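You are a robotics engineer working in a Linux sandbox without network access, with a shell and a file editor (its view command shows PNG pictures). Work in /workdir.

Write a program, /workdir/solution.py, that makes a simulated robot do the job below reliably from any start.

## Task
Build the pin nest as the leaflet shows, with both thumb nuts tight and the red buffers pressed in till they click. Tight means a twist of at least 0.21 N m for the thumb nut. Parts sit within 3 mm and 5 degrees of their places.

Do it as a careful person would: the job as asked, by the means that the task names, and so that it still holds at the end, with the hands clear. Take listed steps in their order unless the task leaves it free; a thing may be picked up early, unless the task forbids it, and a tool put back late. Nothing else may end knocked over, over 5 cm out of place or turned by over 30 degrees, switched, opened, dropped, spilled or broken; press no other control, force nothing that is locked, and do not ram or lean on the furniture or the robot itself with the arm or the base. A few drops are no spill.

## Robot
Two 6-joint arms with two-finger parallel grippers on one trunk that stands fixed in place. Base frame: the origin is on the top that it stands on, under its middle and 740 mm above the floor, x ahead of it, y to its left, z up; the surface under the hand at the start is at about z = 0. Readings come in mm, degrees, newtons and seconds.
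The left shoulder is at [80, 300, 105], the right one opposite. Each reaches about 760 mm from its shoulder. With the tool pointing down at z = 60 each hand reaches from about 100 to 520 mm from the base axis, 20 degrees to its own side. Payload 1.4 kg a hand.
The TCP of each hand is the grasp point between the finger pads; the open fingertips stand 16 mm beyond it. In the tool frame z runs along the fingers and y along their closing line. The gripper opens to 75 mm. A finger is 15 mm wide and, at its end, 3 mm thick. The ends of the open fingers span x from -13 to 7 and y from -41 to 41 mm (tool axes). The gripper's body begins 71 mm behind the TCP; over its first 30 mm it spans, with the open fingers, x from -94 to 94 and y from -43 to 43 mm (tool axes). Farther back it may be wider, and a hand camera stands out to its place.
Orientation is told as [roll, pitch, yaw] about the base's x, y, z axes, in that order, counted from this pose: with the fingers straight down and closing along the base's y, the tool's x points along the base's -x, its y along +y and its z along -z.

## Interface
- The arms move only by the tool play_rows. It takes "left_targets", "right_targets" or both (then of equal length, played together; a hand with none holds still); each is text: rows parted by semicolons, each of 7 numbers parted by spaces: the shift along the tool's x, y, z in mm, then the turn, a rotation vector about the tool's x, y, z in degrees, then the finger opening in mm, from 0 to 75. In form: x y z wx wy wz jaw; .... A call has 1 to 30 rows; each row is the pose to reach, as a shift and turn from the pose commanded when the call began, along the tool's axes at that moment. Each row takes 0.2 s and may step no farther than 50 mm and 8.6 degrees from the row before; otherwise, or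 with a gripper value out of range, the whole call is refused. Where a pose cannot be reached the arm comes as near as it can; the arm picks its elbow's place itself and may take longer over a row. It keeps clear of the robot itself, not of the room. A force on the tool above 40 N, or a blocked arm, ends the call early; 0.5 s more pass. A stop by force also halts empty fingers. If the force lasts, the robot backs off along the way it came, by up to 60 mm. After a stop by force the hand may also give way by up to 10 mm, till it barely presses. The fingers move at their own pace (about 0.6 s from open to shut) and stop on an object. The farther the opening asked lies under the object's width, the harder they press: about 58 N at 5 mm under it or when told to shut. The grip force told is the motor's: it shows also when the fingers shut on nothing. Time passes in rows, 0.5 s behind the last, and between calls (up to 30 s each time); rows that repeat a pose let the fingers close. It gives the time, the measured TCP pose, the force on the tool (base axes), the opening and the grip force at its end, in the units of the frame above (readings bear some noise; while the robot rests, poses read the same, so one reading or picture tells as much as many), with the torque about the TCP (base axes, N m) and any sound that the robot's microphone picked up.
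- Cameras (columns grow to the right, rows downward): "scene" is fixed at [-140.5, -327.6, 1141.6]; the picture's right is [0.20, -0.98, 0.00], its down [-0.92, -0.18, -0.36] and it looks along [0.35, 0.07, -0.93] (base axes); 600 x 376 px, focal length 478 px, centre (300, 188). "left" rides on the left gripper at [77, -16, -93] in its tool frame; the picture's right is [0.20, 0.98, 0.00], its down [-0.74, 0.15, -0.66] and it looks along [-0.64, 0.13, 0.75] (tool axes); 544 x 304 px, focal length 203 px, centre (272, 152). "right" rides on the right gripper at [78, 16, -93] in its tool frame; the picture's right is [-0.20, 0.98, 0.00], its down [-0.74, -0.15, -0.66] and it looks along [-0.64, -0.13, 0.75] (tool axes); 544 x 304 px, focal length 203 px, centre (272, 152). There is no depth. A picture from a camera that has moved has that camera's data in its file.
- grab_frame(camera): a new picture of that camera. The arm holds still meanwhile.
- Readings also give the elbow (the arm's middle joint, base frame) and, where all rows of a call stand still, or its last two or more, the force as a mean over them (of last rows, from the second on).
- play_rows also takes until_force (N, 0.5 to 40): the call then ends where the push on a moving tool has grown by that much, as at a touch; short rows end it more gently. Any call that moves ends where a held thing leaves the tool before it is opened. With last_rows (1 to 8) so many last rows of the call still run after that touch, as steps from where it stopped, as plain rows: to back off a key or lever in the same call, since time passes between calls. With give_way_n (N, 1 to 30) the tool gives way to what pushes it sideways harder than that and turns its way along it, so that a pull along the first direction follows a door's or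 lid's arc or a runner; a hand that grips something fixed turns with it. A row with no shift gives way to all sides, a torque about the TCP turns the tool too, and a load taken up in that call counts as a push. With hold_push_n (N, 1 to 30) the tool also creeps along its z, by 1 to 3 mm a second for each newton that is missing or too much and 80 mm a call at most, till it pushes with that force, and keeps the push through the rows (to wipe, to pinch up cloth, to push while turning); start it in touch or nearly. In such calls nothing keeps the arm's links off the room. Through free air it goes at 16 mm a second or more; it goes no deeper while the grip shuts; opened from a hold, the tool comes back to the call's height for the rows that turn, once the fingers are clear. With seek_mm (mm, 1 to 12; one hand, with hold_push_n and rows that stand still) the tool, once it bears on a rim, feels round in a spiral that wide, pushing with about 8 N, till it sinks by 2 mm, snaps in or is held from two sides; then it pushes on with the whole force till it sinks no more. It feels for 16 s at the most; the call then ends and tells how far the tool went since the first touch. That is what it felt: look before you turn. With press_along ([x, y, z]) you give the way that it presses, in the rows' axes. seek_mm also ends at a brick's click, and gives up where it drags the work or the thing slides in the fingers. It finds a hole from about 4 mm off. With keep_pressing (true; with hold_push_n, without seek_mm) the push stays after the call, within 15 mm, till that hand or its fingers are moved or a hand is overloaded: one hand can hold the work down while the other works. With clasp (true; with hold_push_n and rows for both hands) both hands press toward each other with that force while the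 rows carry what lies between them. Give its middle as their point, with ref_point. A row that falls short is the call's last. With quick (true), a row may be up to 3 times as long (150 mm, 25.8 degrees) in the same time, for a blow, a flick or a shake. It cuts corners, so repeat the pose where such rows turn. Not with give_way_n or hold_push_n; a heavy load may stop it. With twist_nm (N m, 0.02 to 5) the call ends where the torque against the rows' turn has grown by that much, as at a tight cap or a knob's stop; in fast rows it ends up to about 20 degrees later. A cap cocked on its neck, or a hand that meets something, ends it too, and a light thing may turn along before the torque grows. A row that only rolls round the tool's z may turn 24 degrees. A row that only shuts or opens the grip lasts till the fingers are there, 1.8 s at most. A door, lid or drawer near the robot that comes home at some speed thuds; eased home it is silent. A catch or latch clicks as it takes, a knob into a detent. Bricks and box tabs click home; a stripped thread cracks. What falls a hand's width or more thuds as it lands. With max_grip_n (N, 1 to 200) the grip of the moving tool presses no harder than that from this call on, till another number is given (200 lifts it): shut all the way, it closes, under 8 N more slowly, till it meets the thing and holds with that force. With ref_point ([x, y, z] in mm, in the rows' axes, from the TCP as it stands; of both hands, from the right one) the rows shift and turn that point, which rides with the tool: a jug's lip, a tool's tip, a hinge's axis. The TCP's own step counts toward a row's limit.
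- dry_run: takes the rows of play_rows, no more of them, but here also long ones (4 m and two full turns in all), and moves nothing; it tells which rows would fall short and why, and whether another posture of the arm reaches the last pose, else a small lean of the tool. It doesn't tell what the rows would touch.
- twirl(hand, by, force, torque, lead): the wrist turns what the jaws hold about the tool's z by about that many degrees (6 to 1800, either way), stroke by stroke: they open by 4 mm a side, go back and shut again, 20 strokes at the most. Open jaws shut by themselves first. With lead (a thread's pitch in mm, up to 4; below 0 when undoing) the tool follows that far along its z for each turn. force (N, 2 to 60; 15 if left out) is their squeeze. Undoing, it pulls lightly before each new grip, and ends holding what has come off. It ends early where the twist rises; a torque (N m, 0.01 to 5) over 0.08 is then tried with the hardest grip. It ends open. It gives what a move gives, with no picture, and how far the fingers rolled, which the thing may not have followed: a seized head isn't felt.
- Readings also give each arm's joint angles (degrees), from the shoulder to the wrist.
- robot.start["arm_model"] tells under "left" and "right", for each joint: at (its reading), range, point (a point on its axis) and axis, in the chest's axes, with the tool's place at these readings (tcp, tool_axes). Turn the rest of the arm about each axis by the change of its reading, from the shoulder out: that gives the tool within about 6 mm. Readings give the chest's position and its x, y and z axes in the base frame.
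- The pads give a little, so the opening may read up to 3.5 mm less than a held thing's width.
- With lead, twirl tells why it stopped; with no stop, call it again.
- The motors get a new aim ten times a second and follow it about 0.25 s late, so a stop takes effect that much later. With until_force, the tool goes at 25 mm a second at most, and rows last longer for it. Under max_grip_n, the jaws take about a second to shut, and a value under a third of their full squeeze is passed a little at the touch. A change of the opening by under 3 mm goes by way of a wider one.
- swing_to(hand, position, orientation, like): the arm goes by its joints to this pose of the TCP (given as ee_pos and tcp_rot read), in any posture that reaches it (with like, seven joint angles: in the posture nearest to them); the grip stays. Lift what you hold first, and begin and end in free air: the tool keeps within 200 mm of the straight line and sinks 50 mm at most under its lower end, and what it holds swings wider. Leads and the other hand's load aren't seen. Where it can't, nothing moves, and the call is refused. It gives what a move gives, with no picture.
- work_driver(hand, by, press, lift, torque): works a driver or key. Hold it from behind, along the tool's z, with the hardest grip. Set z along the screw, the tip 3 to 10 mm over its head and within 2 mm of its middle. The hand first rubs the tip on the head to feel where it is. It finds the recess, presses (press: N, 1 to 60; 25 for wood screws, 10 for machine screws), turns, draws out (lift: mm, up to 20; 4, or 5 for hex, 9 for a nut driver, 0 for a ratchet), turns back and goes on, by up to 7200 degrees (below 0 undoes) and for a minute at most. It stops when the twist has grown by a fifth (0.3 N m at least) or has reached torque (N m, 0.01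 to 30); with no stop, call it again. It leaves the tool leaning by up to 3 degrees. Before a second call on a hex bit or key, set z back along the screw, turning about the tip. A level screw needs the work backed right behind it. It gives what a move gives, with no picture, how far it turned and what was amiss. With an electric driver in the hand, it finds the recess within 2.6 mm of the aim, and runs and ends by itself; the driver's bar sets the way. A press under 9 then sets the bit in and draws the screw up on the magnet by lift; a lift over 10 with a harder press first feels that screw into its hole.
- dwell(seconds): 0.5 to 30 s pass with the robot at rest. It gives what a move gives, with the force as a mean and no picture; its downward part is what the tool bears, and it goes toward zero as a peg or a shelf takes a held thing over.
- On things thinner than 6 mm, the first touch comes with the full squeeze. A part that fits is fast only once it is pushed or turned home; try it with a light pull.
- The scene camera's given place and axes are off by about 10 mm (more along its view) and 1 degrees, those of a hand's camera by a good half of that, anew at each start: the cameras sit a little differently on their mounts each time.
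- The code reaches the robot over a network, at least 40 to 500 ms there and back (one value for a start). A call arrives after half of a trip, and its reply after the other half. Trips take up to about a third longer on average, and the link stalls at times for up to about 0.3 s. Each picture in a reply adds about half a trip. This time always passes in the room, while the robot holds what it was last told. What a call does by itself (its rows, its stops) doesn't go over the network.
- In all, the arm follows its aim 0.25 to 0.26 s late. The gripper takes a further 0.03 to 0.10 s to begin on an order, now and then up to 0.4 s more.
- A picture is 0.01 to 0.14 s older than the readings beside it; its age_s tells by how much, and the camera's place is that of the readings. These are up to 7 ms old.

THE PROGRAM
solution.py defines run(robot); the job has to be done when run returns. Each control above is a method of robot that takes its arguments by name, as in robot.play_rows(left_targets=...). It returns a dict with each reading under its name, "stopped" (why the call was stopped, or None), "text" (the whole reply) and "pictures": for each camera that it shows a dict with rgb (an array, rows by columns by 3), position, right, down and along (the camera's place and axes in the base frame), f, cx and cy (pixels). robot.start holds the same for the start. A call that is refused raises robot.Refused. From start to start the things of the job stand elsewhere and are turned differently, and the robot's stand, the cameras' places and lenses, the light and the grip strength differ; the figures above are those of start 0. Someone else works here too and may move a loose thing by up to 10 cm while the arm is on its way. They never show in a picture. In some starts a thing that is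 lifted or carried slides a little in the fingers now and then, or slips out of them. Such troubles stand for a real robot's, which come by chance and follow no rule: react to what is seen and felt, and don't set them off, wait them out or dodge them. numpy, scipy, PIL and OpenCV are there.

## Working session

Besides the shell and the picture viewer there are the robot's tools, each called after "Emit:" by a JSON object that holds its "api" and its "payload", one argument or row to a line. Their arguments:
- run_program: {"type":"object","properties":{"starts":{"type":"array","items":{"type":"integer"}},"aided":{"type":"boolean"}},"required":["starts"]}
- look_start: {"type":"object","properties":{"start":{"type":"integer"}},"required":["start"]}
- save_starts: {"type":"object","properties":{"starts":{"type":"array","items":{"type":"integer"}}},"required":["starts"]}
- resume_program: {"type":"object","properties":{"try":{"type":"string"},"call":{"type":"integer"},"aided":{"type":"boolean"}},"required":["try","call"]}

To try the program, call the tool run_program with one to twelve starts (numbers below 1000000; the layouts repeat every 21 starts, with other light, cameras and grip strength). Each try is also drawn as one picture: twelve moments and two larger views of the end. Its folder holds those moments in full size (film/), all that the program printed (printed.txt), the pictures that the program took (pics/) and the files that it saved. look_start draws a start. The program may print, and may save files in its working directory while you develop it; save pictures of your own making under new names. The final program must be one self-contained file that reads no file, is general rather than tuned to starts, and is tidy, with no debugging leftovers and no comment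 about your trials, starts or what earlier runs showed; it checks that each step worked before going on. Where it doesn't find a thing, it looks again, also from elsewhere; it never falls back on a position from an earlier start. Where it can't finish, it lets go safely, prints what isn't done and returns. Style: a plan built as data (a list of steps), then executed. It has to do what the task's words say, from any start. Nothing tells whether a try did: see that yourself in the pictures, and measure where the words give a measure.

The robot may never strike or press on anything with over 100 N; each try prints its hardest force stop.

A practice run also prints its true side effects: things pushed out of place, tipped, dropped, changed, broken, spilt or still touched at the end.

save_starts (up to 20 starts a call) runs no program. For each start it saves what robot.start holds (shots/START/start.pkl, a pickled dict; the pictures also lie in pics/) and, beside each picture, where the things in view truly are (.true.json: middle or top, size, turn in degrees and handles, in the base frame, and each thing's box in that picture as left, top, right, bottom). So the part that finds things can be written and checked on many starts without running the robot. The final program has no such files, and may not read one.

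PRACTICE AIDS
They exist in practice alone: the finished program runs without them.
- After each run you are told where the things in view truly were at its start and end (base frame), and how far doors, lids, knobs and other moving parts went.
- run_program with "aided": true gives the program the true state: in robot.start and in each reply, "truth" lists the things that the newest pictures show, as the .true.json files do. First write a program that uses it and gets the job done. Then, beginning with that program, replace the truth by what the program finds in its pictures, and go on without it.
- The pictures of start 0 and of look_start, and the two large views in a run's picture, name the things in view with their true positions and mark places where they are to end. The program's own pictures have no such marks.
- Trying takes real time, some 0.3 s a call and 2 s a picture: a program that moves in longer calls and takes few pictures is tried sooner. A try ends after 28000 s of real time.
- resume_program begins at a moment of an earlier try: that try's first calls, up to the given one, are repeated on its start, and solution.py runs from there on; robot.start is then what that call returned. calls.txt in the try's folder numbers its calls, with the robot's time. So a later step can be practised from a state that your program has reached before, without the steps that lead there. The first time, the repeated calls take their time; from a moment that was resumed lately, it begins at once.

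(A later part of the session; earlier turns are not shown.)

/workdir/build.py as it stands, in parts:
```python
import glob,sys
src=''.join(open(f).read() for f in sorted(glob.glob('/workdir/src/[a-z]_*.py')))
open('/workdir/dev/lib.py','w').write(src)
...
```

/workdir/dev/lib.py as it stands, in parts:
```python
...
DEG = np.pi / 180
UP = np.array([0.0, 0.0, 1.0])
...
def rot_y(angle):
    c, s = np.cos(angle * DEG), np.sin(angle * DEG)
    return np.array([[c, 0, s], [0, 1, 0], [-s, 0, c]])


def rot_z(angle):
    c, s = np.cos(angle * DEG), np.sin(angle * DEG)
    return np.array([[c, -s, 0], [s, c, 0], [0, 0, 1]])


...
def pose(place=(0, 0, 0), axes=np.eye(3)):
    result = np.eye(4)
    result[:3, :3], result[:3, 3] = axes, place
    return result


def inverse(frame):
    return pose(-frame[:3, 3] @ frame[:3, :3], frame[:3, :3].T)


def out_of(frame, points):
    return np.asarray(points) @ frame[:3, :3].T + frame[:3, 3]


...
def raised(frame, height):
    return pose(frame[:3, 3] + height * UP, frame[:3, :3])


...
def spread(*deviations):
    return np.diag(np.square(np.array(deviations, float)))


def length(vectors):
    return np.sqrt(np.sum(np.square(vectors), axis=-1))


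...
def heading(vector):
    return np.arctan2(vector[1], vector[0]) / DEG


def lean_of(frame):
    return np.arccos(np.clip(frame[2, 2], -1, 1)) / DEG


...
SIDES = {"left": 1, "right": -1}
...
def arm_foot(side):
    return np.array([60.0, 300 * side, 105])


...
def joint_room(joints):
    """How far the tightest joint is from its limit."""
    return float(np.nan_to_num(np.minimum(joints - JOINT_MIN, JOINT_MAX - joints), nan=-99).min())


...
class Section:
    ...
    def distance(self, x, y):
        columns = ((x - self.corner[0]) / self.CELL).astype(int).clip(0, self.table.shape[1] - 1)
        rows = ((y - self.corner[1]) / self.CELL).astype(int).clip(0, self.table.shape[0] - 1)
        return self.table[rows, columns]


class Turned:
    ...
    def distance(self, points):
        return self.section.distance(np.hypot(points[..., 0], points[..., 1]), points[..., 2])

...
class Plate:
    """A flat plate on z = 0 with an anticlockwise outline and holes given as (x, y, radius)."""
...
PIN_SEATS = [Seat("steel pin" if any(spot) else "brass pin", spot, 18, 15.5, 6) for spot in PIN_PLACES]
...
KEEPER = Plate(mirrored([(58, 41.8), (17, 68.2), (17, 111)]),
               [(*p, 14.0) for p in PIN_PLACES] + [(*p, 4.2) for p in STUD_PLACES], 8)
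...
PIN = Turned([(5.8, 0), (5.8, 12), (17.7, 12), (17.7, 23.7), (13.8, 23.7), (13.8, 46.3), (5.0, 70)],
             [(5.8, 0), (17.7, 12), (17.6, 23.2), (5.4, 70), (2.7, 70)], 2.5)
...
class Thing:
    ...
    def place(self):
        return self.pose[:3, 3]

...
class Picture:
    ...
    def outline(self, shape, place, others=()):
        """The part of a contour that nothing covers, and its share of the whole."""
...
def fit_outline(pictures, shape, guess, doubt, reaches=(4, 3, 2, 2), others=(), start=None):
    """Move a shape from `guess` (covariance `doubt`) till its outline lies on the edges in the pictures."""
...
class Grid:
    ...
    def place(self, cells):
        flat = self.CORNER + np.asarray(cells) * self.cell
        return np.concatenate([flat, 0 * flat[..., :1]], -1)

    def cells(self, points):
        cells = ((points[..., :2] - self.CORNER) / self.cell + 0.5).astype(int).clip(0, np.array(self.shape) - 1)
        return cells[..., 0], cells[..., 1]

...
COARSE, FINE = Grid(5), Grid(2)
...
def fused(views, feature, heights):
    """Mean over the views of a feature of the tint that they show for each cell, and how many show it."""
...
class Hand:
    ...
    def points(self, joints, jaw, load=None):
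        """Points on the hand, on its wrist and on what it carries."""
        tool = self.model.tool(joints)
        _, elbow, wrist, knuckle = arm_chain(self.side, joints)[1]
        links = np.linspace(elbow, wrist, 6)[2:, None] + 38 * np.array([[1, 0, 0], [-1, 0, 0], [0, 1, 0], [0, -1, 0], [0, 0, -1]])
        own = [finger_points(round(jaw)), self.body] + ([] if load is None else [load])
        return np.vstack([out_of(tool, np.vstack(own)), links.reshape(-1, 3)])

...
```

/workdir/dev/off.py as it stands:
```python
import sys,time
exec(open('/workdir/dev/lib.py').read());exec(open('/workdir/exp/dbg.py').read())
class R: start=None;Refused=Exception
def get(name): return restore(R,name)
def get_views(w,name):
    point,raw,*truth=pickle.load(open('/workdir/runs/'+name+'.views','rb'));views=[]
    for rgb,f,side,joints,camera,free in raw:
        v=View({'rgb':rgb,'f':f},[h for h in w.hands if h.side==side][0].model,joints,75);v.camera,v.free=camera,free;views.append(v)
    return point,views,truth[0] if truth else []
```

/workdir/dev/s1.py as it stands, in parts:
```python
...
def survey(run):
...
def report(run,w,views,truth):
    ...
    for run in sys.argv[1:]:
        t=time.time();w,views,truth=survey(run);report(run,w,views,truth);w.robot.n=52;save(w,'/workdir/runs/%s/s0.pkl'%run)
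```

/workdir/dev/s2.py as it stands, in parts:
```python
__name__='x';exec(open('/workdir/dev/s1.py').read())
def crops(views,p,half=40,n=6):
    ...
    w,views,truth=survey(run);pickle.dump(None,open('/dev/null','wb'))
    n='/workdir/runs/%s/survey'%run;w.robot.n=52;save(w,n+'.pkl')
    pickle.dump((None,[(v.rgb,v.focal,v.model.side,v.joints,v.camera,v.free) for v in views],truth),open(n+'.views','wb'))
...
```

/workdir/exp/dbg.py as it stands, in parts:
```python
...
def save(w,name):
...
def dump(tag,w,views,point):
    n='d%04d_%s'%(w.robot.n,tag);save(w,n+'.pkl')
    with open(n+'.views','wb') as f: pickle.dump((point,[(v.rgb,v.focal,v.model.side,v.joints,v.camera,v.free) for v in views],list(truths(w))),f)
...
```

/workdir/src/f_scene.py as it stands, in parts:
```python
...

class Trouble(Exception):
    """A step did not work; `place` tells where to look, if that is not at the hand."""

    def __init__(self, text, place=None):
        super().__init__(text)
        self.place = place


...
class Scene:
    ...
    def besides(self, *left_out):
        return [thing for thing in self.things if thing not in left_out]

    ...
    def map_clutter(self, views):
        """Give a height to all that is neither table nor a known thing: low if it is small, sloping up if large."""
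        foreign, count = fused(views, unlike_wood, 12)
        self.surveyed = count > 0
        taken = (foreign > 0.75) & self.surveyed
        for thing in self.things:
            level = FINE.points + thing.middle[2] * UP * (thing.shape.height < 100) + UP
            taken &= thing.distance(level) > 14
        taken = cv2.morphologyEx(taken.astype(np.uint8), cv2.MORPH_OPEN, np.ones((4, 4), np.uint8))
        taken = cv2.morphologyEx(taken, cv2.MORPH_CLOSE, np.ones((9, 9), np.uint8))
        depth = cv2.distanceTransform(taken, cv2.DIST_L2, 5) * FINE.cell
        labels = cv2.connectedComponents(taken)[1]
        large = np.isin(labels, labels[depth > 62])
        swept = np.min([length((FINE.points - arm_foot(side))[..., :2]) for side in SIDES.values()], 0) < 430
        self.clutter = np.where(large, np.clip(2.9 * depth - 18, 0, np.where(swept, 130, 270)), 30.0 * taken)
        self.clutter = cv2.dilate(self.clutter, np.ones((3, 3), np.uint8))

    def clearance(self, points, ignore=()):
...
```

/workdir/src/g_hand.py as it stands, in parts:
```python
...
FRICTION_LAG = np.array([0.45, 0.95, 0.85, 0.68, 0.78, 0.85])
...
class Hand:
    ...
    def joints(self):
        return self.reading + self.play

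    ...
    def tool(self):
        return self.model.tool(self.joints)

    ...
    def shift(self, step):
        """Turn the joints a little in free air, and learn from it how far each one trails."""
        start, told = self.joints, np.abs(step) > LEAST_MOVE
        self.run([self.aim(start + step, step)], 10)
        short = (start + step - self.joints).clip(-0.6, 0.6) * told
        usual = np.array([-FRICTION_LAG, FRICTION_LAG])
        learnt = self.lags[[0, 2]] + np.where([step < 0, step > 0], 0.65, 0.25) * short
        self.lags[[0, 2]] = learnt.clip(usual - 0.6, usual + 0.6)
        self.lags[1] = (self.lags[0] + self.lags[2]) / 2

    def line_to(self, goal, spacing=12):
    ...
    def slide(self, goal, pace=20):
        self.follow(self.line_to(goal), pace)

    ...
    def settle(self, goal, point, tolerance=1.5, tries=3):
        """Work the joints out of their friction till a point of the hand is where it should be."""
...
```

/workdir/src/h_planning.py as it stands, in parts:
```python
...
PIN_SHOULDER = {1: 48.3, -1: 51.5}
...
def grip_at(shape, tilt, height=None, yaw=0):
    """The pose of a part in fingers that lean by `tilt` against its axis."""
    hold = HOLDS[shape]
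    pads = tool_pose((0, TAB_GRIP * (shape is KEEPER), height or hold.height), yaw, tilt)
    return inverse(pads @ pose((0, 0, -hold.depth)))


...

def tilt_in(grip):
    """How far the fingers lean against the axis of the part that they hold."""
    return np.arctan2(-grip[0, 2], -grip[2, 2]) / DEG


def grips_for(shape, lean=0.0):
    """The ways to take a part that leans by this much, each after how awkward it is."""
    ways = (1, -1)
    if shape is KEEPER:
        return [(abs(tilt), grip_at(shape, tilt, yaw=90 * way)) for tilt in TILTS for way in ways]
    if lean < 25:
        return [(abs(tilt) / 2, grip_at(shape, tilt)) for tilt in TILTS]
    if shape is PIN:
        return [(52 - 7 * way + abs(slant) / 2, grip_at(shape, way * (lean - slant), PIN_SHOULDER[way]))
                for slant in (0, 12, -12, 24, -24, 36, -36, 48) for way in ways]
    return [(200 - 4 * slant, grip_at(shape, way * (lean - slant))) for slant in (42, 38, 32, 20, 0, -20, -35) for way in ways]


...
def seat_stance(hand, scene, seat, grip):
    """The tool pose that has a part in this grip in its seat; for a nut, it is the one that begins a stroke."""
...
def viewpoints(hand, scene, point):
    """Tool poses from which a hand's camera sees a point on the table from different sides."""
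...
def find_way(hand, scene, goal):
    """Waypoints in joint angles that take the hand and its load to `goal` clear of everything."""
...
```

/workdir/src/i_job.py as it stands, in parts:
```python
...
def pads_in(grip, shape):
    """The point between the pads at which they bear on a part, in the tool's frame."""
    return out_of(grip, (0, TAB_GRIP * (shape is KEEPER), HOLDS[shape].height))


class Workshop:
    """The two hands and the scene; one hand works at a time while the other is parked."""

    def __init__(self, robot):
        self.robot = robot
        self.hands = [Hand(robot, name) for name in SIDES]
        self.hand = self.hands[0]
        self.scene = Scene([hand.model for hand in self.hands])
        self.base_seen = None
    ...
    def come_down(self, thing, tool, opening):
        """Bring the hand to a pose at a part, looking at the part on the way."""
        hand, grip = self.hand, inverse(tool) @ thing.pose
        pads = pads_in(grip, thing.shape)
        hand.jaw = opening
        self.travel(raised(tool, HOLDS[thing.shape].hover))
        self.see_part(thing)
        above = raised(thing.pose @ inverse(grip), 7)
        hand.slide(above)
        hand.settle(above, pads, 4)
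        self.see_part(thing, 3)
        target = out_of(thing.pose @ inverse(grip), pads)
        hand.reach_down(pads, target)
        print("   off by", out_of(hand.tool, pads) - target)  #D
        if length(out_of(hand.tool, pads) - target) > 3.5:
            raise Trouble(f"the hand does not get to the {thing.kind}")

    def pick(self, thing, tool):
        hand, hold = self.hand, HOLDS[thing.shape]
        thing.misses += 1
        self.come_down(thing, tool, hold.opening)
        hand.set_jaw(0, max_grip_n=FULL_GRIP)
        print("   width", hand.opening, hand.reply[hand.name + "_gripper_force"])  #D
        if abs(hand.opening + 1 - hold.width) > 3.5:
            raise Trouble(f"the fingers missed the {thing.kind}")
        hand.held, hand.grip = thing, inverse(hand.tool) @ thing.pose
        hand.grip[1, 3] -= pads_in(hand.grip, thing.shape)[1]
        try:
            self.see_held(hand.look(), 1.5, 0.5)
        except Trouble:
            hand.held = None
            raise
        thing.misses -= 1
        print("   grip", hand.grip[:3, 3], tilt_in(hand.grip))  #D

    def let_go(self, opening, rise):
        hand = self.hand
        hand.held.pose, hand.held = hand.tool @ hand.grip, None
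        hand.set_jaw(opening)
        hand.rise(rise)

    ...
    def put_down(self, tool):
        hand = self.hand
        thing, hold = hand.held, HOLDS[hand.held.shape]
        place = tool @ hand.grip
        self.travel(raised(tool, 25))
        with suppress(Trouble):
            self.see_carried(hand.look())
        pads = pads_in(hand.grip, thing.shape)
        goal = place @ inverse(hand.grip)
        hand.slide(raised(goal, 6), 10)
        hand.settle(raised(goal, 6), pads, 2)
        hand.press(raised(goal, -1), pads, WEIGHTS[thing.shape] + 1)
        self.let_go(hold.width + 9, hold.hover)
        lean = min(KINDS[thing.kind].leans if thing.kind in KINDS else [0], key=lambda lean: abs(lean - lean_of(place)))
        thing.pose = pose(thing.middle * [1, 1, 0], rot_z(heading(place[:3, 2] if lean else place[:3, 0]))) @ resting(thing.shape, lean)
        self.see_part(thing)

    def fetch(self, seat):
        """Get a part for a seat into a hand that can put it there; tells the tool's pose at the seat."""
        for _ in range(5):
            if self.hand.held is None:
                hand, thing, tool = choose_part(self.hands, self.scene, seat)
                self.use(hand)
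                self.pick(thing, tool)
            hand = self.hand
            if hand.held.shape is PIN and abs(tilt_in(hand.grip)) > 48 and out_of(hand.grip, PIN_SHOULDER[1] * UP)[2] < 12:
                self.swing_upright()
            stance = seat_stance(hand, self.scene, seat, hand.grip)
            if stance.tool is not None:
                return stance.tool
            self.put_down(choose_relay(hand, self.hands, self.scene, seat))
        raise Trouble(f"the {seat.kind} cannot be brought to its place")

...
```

View /workdir/v/a.png

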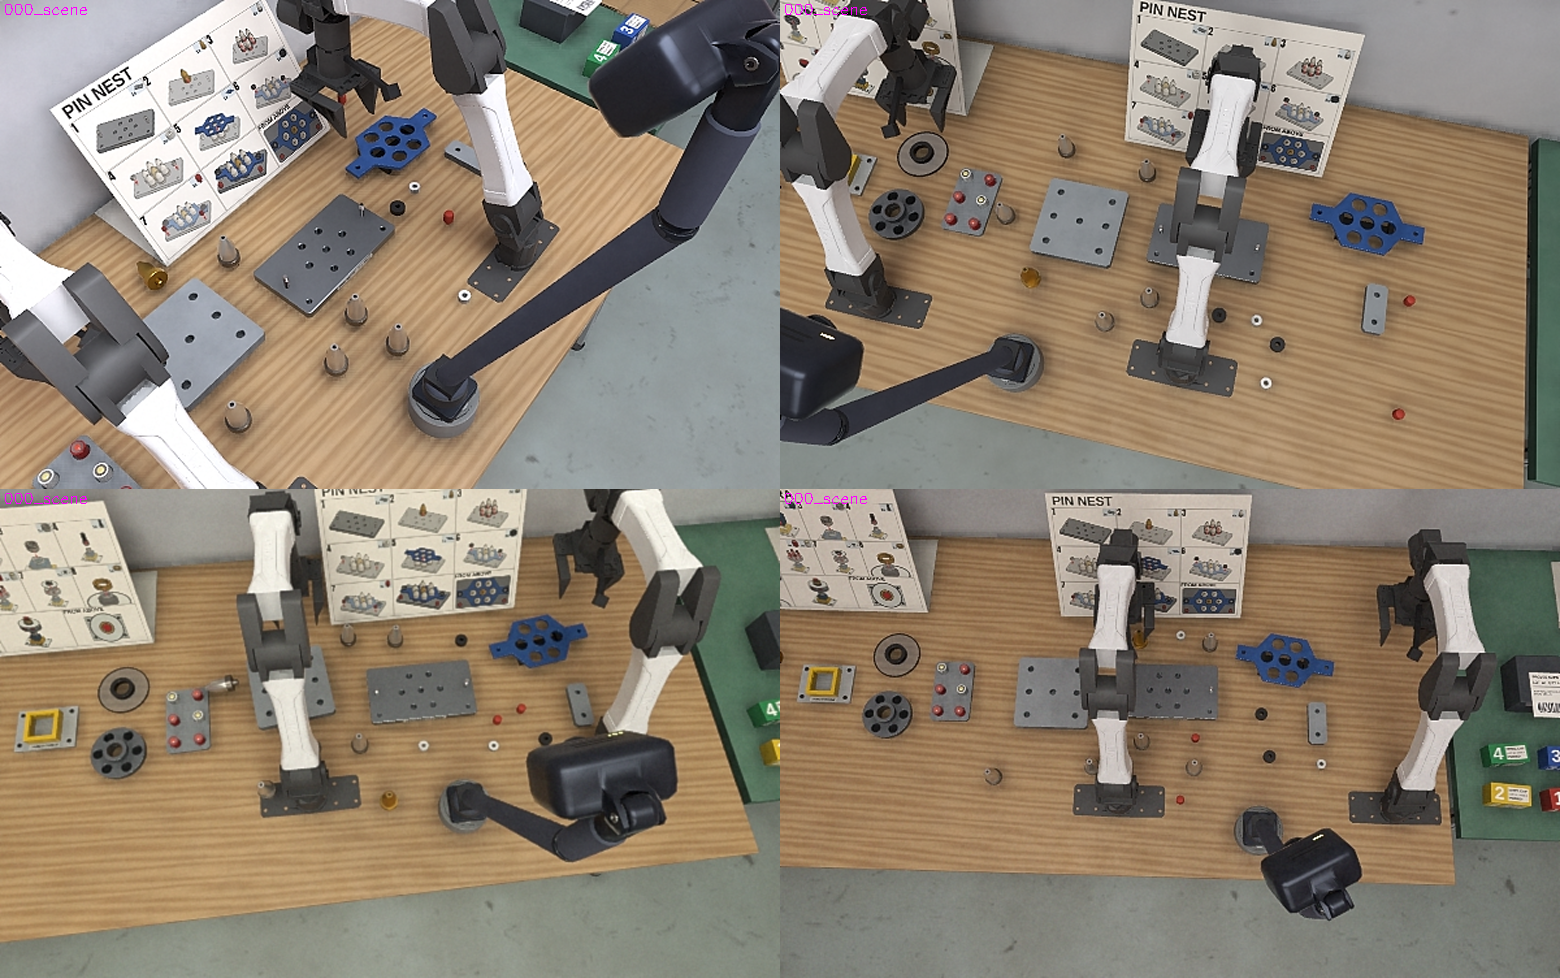

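```bash
cd /workdir; cat > dev/b1.py <<'E'
__name__='x';exec(open('/workdir/dev/s1.py').read())
for run in sys.argv[1:]:
    w,views,truth=survey(run)
    n='/workdir/runs/%s/survey'%run;w.robot.n=52;save(w,n+'.pkl');save(w,'/workdir/runs/%s/s0.pkl'%run)
    pickle.dump((None,[(v.rgb,v.focal,v.model.side,v.joints,v.camera,v.free) for v in views],truth),open(n+'.views','wb'))
    report(run,w,views,truth)
    print([ (t['centre'],t['size'],t['yaw']) for t in truth if 'leaflet' in t['name']])
E
(nohup python3 dev/b1.py 035_start63 035_start69 035_start72 035_start74 036_start75 036_start76 036_start77 036_start78 036_start80 036_start81 036_start82 036_start83 > v/s1a.txt 2>&1 &) ; python3 dev/b1.py 035_start71 035_start73
cat > dev/b2.py <<'E'
exec(open('/workdir/dev/off.py').read())
rows=[]
for run in ('035_start71','035_start73'):
    w=get(run+'/survey.pkl');_,views,truth=get_views(w,run+'/survey')
    foreign,count=fused(views,unlike_wood,12)
    a=np.uint8(np.dstack([foreign*255,foreign*255,np.maximum(foreign*255,80*(count==0))]));b=cv2.applyColorMap(np.uint8(w.scene.clutter.clip(0,255)),cv2.COLORMAP_JET)
    rows.append(np.hstack([a[::-1,::-1],b[::-1,::-1]]))
vs=sorted(views,key=lambda v:length(v.eye-[500,0,300]))[:3]
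rows.append(cv2.resize(np.hstack([v.rgb[...,::-1] for v in vs]),(1840,343)))
cv2.imwrite('/workdir/v/a.png',np.vstack(rows))
E
python3 dev/b2.py
```

```text
035_start71 off [-9.  1. -0.] missing {} [] lowest [(0.63, 'steel pin', 1), (0.64, 'steel pin', 2), (0.65, 'steel pin', 0)] far 2
[([591.0, 248.0, 133.0], [420.0, 193.0, 265.0], -89.0)]
035_start73 off [-6. -1. -0.] missing {} [] lowest [(0.71, 'steel pin', 2), (0.72, 'steel pin', 0), (0.73, 'brass pin', 1)] far 3
[]
```

View /workdir/v/a.png

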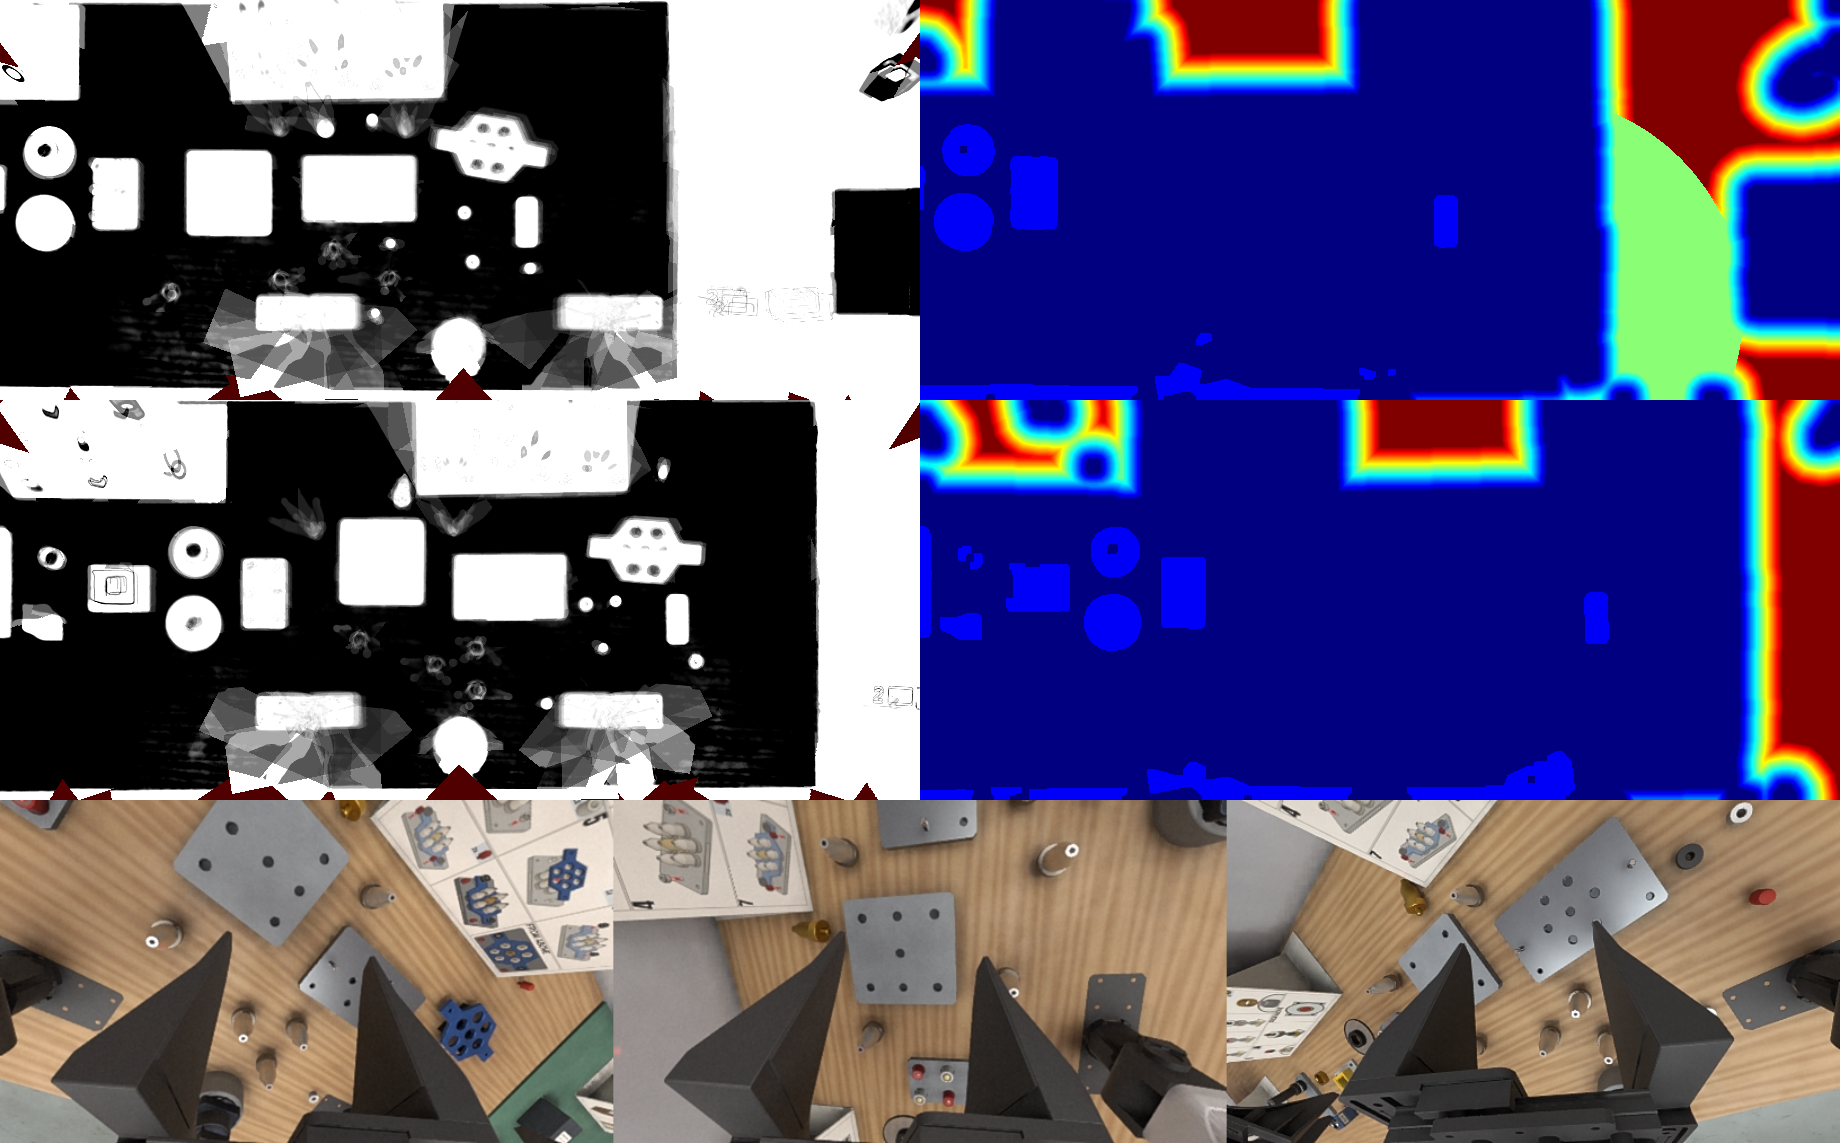

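```bash
cd /workdir; cat > dev/b3.py <<'E'
exec(open('/workdir/dev/off.py').read())
w=get('035_start71/survey.pkl');_,views,truth=get_views(w,'035_start71/survey')
res=[]
for ang in (54,58,62,66,70,74):
    L=265/np.sin(ang*DEG);B=Plate([(0,-210),(L,-210),(L,210),(0,210)],[],1)
    g=pose((486,247,1),rot_z(1)@rot_y(-ang));vs=[v for v in views if v.outline(B,g)[3]>0.25]
    f=fit_outline(vs,B,g,spread(8,8,2,1,3,2),(8,6,4,3,2,2));res.append((f.score,B,f,vs));print(ang,len(vs),round(f.score,2),f.pose[:3,3],round(lean_of(f.pose),1))
foreign,count=fused(views,unlike_wood,12)
for thr in (.75,.9):
    j=FINE.cells(np.array([0,150,0.]))[1];i0=FINE.cells(np.array([470,0,0.]))[0];print(thr,FINE.points[i0+np.argmax(foreign[i0:,j]>thr),j])
    for x in (500,530,570,620):
        i=FINE.cells(np.array([x,0,0.]))[0];ys=FINE.points[i,:,1];m=(foreign[i]>thr)&(ys>-100)&(ys<650);print('  ',x,ys[m].min(),ys[m].max())
E
python3 dev/b3.py
```

```text
54 6 0.92 [486.48 245.41   4.9 ] 59.9
58 6 0.91 [486.5  245.41   4.87] 59.9
62 6 0.95 [486.44 245.3    5.11] 59.9
66 6 0.88 [486.51 245.4    4.85] 59.9
70 6 0.88 [486.53 245.41   4.82] 59.9
74 6 0.55 [490.18 243.04  -1.38] 76.4
0.75 [482. 150.   0.]
   500 32.0 458.0
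   530 30.0 460.0
   570 32.0 462.0
   620 32.0 508.0
0.9 [484. 150.   0.]
   500 34.0 458.0
   530 32.0 460.0
   570 34.0 462.0
   620 34.0 508.0
```

```bash
cd /workdir; python3 - <<'E'
def sub(f,a,b,n=1):
    p='/workdir/src/'+f;s=open(p).read();assert s.count(a)>=1,(f,a);assert n==0 or s.count(a)==n,(f,a,s.count(a));open(p,'w').write(s.replace(a,b))
sub('g_hand.py','''        short = (start + step - self.joints).clip(-0.6, 0.6) * told
        usual = np.array([-FRICTION_LAG, FRICTION_LAG])
        learnt = self.lags[[0, 2]] + np.where([step < 0, step > 0], 0.65, 0.25) * short
        self.lags[[0, 2]] = learnt.clip(usual - 0.6, usual + 0.6)
        self.lags[1] = (self.lags[0] + self.lags[2]) / 2
''','''        short = (start + step - self.joints).clip(-0.8, 0.8) * told
        back, forth = self.lags[[0, 2]] + np.where([step < 0, step > 0], 0.65, 0.3) * short
        friction = ((forth - back) / 2).clip(FRICTION_LAG / 2, FRICTION_LAG + 0.6)
        self.lags = ((back + forth) / 2).clip(-1.8, 1.8) + np.outer([-1, 0, 1], friction)
''')
sub('f_scene.py','''        """Give a height to all that is neither table nor a known thing: low if it is small, sloping up if large."""''',
'''        """Give a height to all that is neither table nor a known thing.

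        What is small is taken as low and what is large as high; on the far side, that is a leaflet leaning back.
        """''')
sub('f_scene.py','''        swept = np.min([length((FINE.points - arm_foot(side))[..., :2]) for side in SIDES.values()], 0) < 430
        self.clutter = np.where(large, np.clip(2.9 * depth - 18, 0, np.where(swept, 130, 270)), 30.0 * taken)
        self.clutter = cv2.dilate(self.clutter, np.ones((3, 3), np.uint8))
''','''        boards = np.maximum.accumulate(large & (FINE.points[..., 0] > 420))
        heights = np.where(large, np.clip(2.9 * depth - 18, 0, 130), 30.0 * taken)
        heights[boards] = (LEAFLET_SLOPE * FINE.cell * np.cumsum(boards, 0))[boards]
        self.clutter = cv2.dilate(heights, np.ones((4, 4), np.uint8))
''')
sub('f_scene.py','''class Trouble(Exception):''','''LEAFLET_SLOPE = 1.75


class Trouble(Exception):''')
sub('h_planning.py','''def tilt_in(grip):''','''def squared(grip):
    """The same grip of a round part, with the part's y turned to the fingers' closing line."""
    return grip @ pose(axes=rot_z(heading(grip[1]) - 90))


def tilt_in(grip):''')
sub('h_planning.py','''        return [(52 - 7 * way + abs(slant) / 2, grip_at(shape, way * (lean - slant), PIN_SHOULDER[way]))
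                for slant in (0, 12, -12, 24, -24, 36, -36, 48) for way in ways]''',
'''        return [(52 - 7 * way + abs(slant) / 2 + 100 * (way < 0 and slant < -12), grip_at(shape, way * (lean - slant), PIN_SHOULDER[way]))
                for slant in (0, 12, -12, 24, -24, 36, -36, 48) for way in ways]''')
sub('i_job.py','''        if abs(hand.opening + 1 - hold.width) > 3.5:
            raise Trouble(f"the fingers missed the {thing.kind}")
        hand.held, hand.grip = thing, inverse(hand.tool) @ thing.pose
        hand.grip[1, 3] -= pads_in(hand.grip, thing.shape)[1]
''','''        if not hold.width - 4.5 < hand.opening < (2 * PIN.radius if thing.shape is PIN else hold.width + 2.5):
            raise Trouble(f"the fingers missed the {thing.kind}")
        hand.held, hand.grip = thing, inverse(hand.tool) @ thing.pose
        if thing.shape is not KEEPER:
            hand.grip = squared(hand.grip)
        hand.grip[1, 3] -= pads_in(hand.grip, thing.shape)[1]
''')
sub('i_job.py','''        hand.slide(above)
        hand.settle(above, pads, 4)
''','''        hand.slide(above)
        if hand.tool[2, 3] > above[2, 3] + 16:
            raise Trouble(f"something is in the way to the {thing.kind}")
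        hand.settle(above, pads, 4)
''')
sub('i_job.py','''        self.let_go(hold.width + 9, hold.hover)''','''        self.let_go(hand.opening + 10, hold.hover)''')
sub('i_job.py','''            if hand.held.shape is PIN and abs(tilt_in(hand.grip)) > 48 and out_of(hand.grip, PIN_SHOULDER[1] * UP)[2] < 12:
''','''            if can_swing(hand):
''')
sub('i_job.py','''class Workshop:''','''def can_swing(hand):
    """Whether a hand has a pin crosswise by its shoulder, and well between the pads."""
    crosswise = hand.held.shape is PIN and abs(tilt_in(hand.grip)) > 48
    return crosswise and hand.opening < 29 and out_of(hand.grip, PIN_SHOULDER[1] * UP)[2] < 9.5


class Workshop:''')
E
python3 build.py; cat > dev/w3.py <<'E'
exec(open('/workdir/dev/off.py').read())
for name in ('x0065','x0077'):
    w=get('037_start96/'+name+'.pkl');hand=w.hand;scene=w.scene
    print(name,hand.name,hand.joints,hand.tool[:3,3],hand.held)
    if hand.held: g=hand.model.joints(raised(seat_stance(hand,scene,PIN_SEATS[0],hand.grip).tool,78))
    else: 
        p=hand.tool[:3,3];g=hand.model.joints(viewpoints(hand,scene,p)[-1])
    load,jaw=hand.load(),max(hand.jaw,hand.opening)
    def who(j):
        p=hand.points(j,jaw,load)
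        d={t.kind+str(t.place.round()):round(float(t.distance(p).min()),1) for t in scene.besides(hand.held)}
        h=scene.clutter[FINE.cells(p)];d['clutter']=np.min(np.where(h>0,p[:,2]-h,25))
        return sorted(d.items(),key=lambda k:k[1])[:2]
    for end in (hand.joints,g):
        for h in (0,50,100):
            j=hand.model.joints(raised(hand.model.tool(end),h));print('  ',h,j,round(joint_room(j)),who(j) if joint_room(j)>-50 else '')
    t=time.time()
    try: print(np.array(find_way(hand,scene,g)))
    except Trouble as e: print(e)
    print(time.time()-t)
E
python3 dev/w3.py; cat v/s1a.txt | grep -v "^\[" | cut -c1-150
```

```text
x0065 left [115.39 -14.27 133.53  57.43  90.73 -33.81] [ 26.87 148.15  48.26] <__main__.Thing object at 0x7f756c7f3cb0>
   0 [115.39 -14.27 133.53  57.43  90.73 -33.81] 31 [('mast[0. 0. 0.]', 20.2), ('clutter', np.float64(25.0))]
   50 [115.3  -16.6  123.63  69.65  90.73 -33.9 ] 18 [('mast[0. 0. 0.]', 20.2), ('clutter', np.float64(25.0))]
   100 [115.21 -16.48 112.17  80.99  90.73 -33.99] 7 [('mast[0. 0. 0.]', 20.2), ('clutter', np.float64(25.0))]
   0 [51.94 18.96 80.31 77.87 89.63  8.08] 10 [('clutter', np.float64(25.0)), ('arm[ 60. 300.   0.]', 29.8)]
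   50 [51.84 20.98 66.01 90.16 89.63  7.97] -2 [('clutter', np.float64(25.0)), ('arm[ 60. 300.   0.]', 29.8)]
   100 [ 51.74  27.35  44.21 105.6   89.64   7.87] -18 [('clutter', np.float64(25.0)), ('stud[259. -43.  18.]', 34.1)]
the left hand finds no clear way
2.669435501098633
x0077 left [75.18 15.33 89.43 71.15 89.5  25.97] [129.36   2.51 108.33] None
   0 [75.18 15.33 89.43 71.15 89.5  25.97] 17 [('mast[0. 0. 0.]', 20.2), ('brass pin[131.  -2.   1.]', 24.1)]
   50 [75.08 15.97 77.19 82.74 89.5  25.87] 5 [('mast[0. 0. 0.]', 20.2), ('clutter', np.float64(25.0))]
   100 [74.98 19.48 60.67 95.77 89.5  25.77] -8 [('mast[0. 0. 0.]', 20.2), ('clutter', np.float64(25.0))]
   0 [79.02 16.03 86.79 72.68 90.56  2.5 ] 15 [('clutter', np.float64(25.0)), ('arm[ 60. 300.   0.]', 29.8)]
   50 [78.92 17.09 73.97 84.44 90.56  2.41] 4 [('clutter', np.float64(25.0)), ('arm[ 60. 300.   0.]', 29.8)]
   100 [78.83 21.3  56.22 97.99 90.56  2.31] -10 [('clutter', np.float64(25.0)), ('sleeve[123. -83.   1.]', 29.8)]
[[79.02 16.03 86.79 72.68 90.56  2.5 ]]
0.02490854263305664
035_start63 off [-8. -0. -0.] missing {} [] lowest [(0.69, 'steel pin', 1), (0.7, 'steel pin', 2), (0.72, 'steel pin', 1)] far 3
035_start69 off [ 4. -0. -0.] missing {} [] lowest [(0.67, 'steel pin', 1), (0.69, 'steel pin', 0), (0.7, 'steel pin', 0)] far 2
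035_start72 off [-16.  -1.  -0.] missing {} [] lowest [(0.65, 'steel pin', 3), (0.66, 'steel pin', 4), (0.67, 'steel pin', 8)] far 8
035_start74 off [ 6. -2. -0.] missing {} [] lowest [(0.69, 'steel pin', 2), (0.7, 'steel pin', 0), (0.72, 'steel pin', 2)] far 3
```

```bash
cd /workdir && ls && wc -l src/*.py && cat build.py && cat exp/dbg.py exp/e6.py && cat v/s1a.txt | tail -30; ps aux | grep python | head
```

```text
build.py
dev
exp
pics
runs
shots
solution.py
src
start0
v
   185 src/a_geometry.py
   172 src/b_shapes.py
   162 src/c_vision.py
   124 src/d_calibration.py
   275 src/e_finding.py
   168 src/f_scene.py
   264 src/g_hand.py
   262 src/h_planning.py
   552 src/i_job.py
  2164 total
import glob,sys
src=''.join(open(f).read() for f in sorted(glob.glob('/workdir/src/[a-z]_*.py')))
open('/workdir/dev/lib.py','w').write(src)
if sys.argv[1:]==['final']:
    open('/workdir/solution.py','w').write(''.join(l for l in src.splitlines(True) if not l.rstrip().endswith('#D')))
elif len(sys.argv)>1:
    open('/workdir/solution.py','w').write(src+''.join('\n\n'+open(f).read() for f in sys.argv[1:]))
import pickle,time,os,io,sys,traceback
np.set_printoptions(precision=2,suppress=True,linewidth=190)
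TRACE=[0];T0=time.time()
def clock(): return 'real %.0f'%(time.time()-T0)
def trace(tag,view,shape,fit,guess,others):
    TRACE[0]+=1
    print('   #%d %s score %.2f seen %.2f moved'%(TRACE[0],tag,fit.score,fit.seen),step_between(guess,fit.pose))
    im=cv2.resize(np.ascontiguousarray(view.rgb[...,::-1]),None,fx=2,fy=2,interpolation=cv2.INTER_CUBIC)
    for u in view.outline(shape,fit.pose,others)[1]: cv2.circle(im,tuple(np.round(u*2+.5).astype(int).tolist()),1,(0,255,0),-1)
    cv2.imwrite('t%03d_%s.jpg'%(TRACE[0],tag),im)
class Spy:
    def __init__(s,robot,n=0): s.r,s.n,s.start,s.Refused,s.truth,s.log=robot,n,robot.start,robot.Refused,None,[]
    def __getattr__(s,name):
        f=getattr(s.r,name)
        def g(**k):
            r=f(**k);s.n+=1;s.last=r
            if name=='grab_frame': s.truth=r.get('truth');s.log=s.log[-2:]+[s.truth or []]
            if 'heard' in r['text']: print('   HEARD',r['text'].partition('heard:')[2].strip(),'call',s.n)
            return r
        return g
NAMES={'brass pin':'brass datum','steel pin':'steel nest','sleeve':'sleeve','nut':'thumb nut','buffer':'push-in buffer','keeper':'keeper plate'}
def truths(w): return {(t['name'],*t['centre']):t for l in w.robot.log for t in l}.values()
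def compare(w):
    for kind,name in NAMES.items():
        for t in truths(w):
            if name in t['name']:
                ours=min(w.scene.named(kind),key=lambda o:length(o.middle-t['centre']),default=None)
                d=999 if ours is None else length(ours.middle-t['centre'])
                if d>9 or t['tilt']>5: print('   truth',kind,t['centre'],'tilt',t['tilt'],'ours',None if ours is None else (ours.middle.round(),round(lean_of(ours.pose))))
def shapes(): return {k:v for k,v in globals().items() if isinstance(v,(Turned,Plate))}
def save(w,name):
    ids={id(v):k for k,v in shapes().items()};ids[id(w.robot)]='robot'
    class P(pickle.Pickler):
        def persistent_id(s,o):
            if isinstance(o,View): return ('view',id(o),o.model,o.joints,o.error,o.camera)
            if isinstance(o,Sighting): return ('tuple','Sighting',*o)
            if isinstance(o,type) and o.__name__ in globals() and globals()[o.__name__] is o: return ('class',o.__name__)
            return ids.get(id(o))
    with open(name,'wb') as f: pickle.dump(w.robot.n,f);P(f).dump(w)
class SeatShim:
    def __new__(c,kind,spot,*r): return next(s for s in SEATS if s.kind==kind and np.allclose(s.spot,spot))
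def restore(robot,name):
    views={}
    class U(pickle.Unpickler):
        def persistent_load(s,k):
            if k=='robot': return spy
            if isinstance(k,str): return globals()[k]
            if k[0]=='class': return SeatShim if k[1]=='Seat' else globals()[k[1]]
            if k[0]=='tuple': return globals()[k[1]](*k[2:])
            if k[1] not in views:
                v=views[k[1]]=View.__new__(View);v.model,v.joints,v.error,v.camera=k[2:]
            return views[k[1]]
    with open(name if name[0]=='/' else '/workdir/runs/'+name,'rb') as f:
        spy=Spy(robot,pickle.load(f));w=U(f).load()
    for o,d in [(w,dict(hand=w.hands[0],base_seen=None)),(w.scene,dict(fitted={},setbacks=0,last_seen={})),*[(h,dict(heard='')) for h in w.hands],*[(t,dict(misses=0,fastened=False)) for t in w.scene.things]]:
        for k,v in d.items(): o.__dict__.setdefault(k,v)
    return w
def dump(tag,w,views,point):
    n='d%04d_%s'%(w.robot.n,tag);save(w,n+'.pkl')
    with open(n+'.views','wb') as f: pickle.dump((point,[(v.rgb,v.focal,v.model.side,v.joints,v.camera,v.free) for v in views],list(truths(w))),f)
def finish(w):
    try: carry_out(w)
    except Exception: print(traceback.format_exc());save(w,'crash.pkl');return
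    left=pending(w.scene);w.withdraw(left[0].seat if left else None);print('LEFT',[s.name for s in left],clock())
def begin(robot):
    w=Workshop(Spy(robot));w.look_round();save(w,'s0.pkl')
    for t in w.scene.things[5:]: print(t.kind,t.middle.round(),round(lean_of(t.pose)),end='; ')
    print('missing',dict(w.scene.missing()));return w
def run(robot): finish(begin(robot))
035_start63 off [-8. -0. -0.] missing {} [] lowest [(0.69, 'steel pin', 1), (0.7, 'steel pin', 2), (0.72, 'steel pin', 1)] far 3
[([601.0, -292.0, 133.0], [420.0, 193.0, 265.0], -90.0)]
035_start69 off [ 4. -0. -0.] missing {} [] lowest [(0.67, 'steel pin', 1), (0.69, 'steel pin', 0), (0.7, 'steel pin', 0)] far 2
[]
035_start72 off [-16.  -1.  -0.] missing {} [] lowest [(0.65, 'steel pin', 3), (0.66, 'steel pin', 4), (0.67, 'steel pin', 8)] far 8
[]
035_start74 off [ 6. -2. -0.] missing {} [] lowest [(0.69, 'steel pin', 2), (0.7, 'steel pin', 0), (0.72, 'steel pin', 2)] far 3
[]
036_start75 off [-0.  2. -0.] missing {} [] lowest [(0.56, 'steel pin', 2), (0.56, 'steel pin', 2), (0.56, 'steel pin', 2)] far 3
agent     7565  0.0  0.0   4320  2652 ?        S    07:43   0:00 grep python
```

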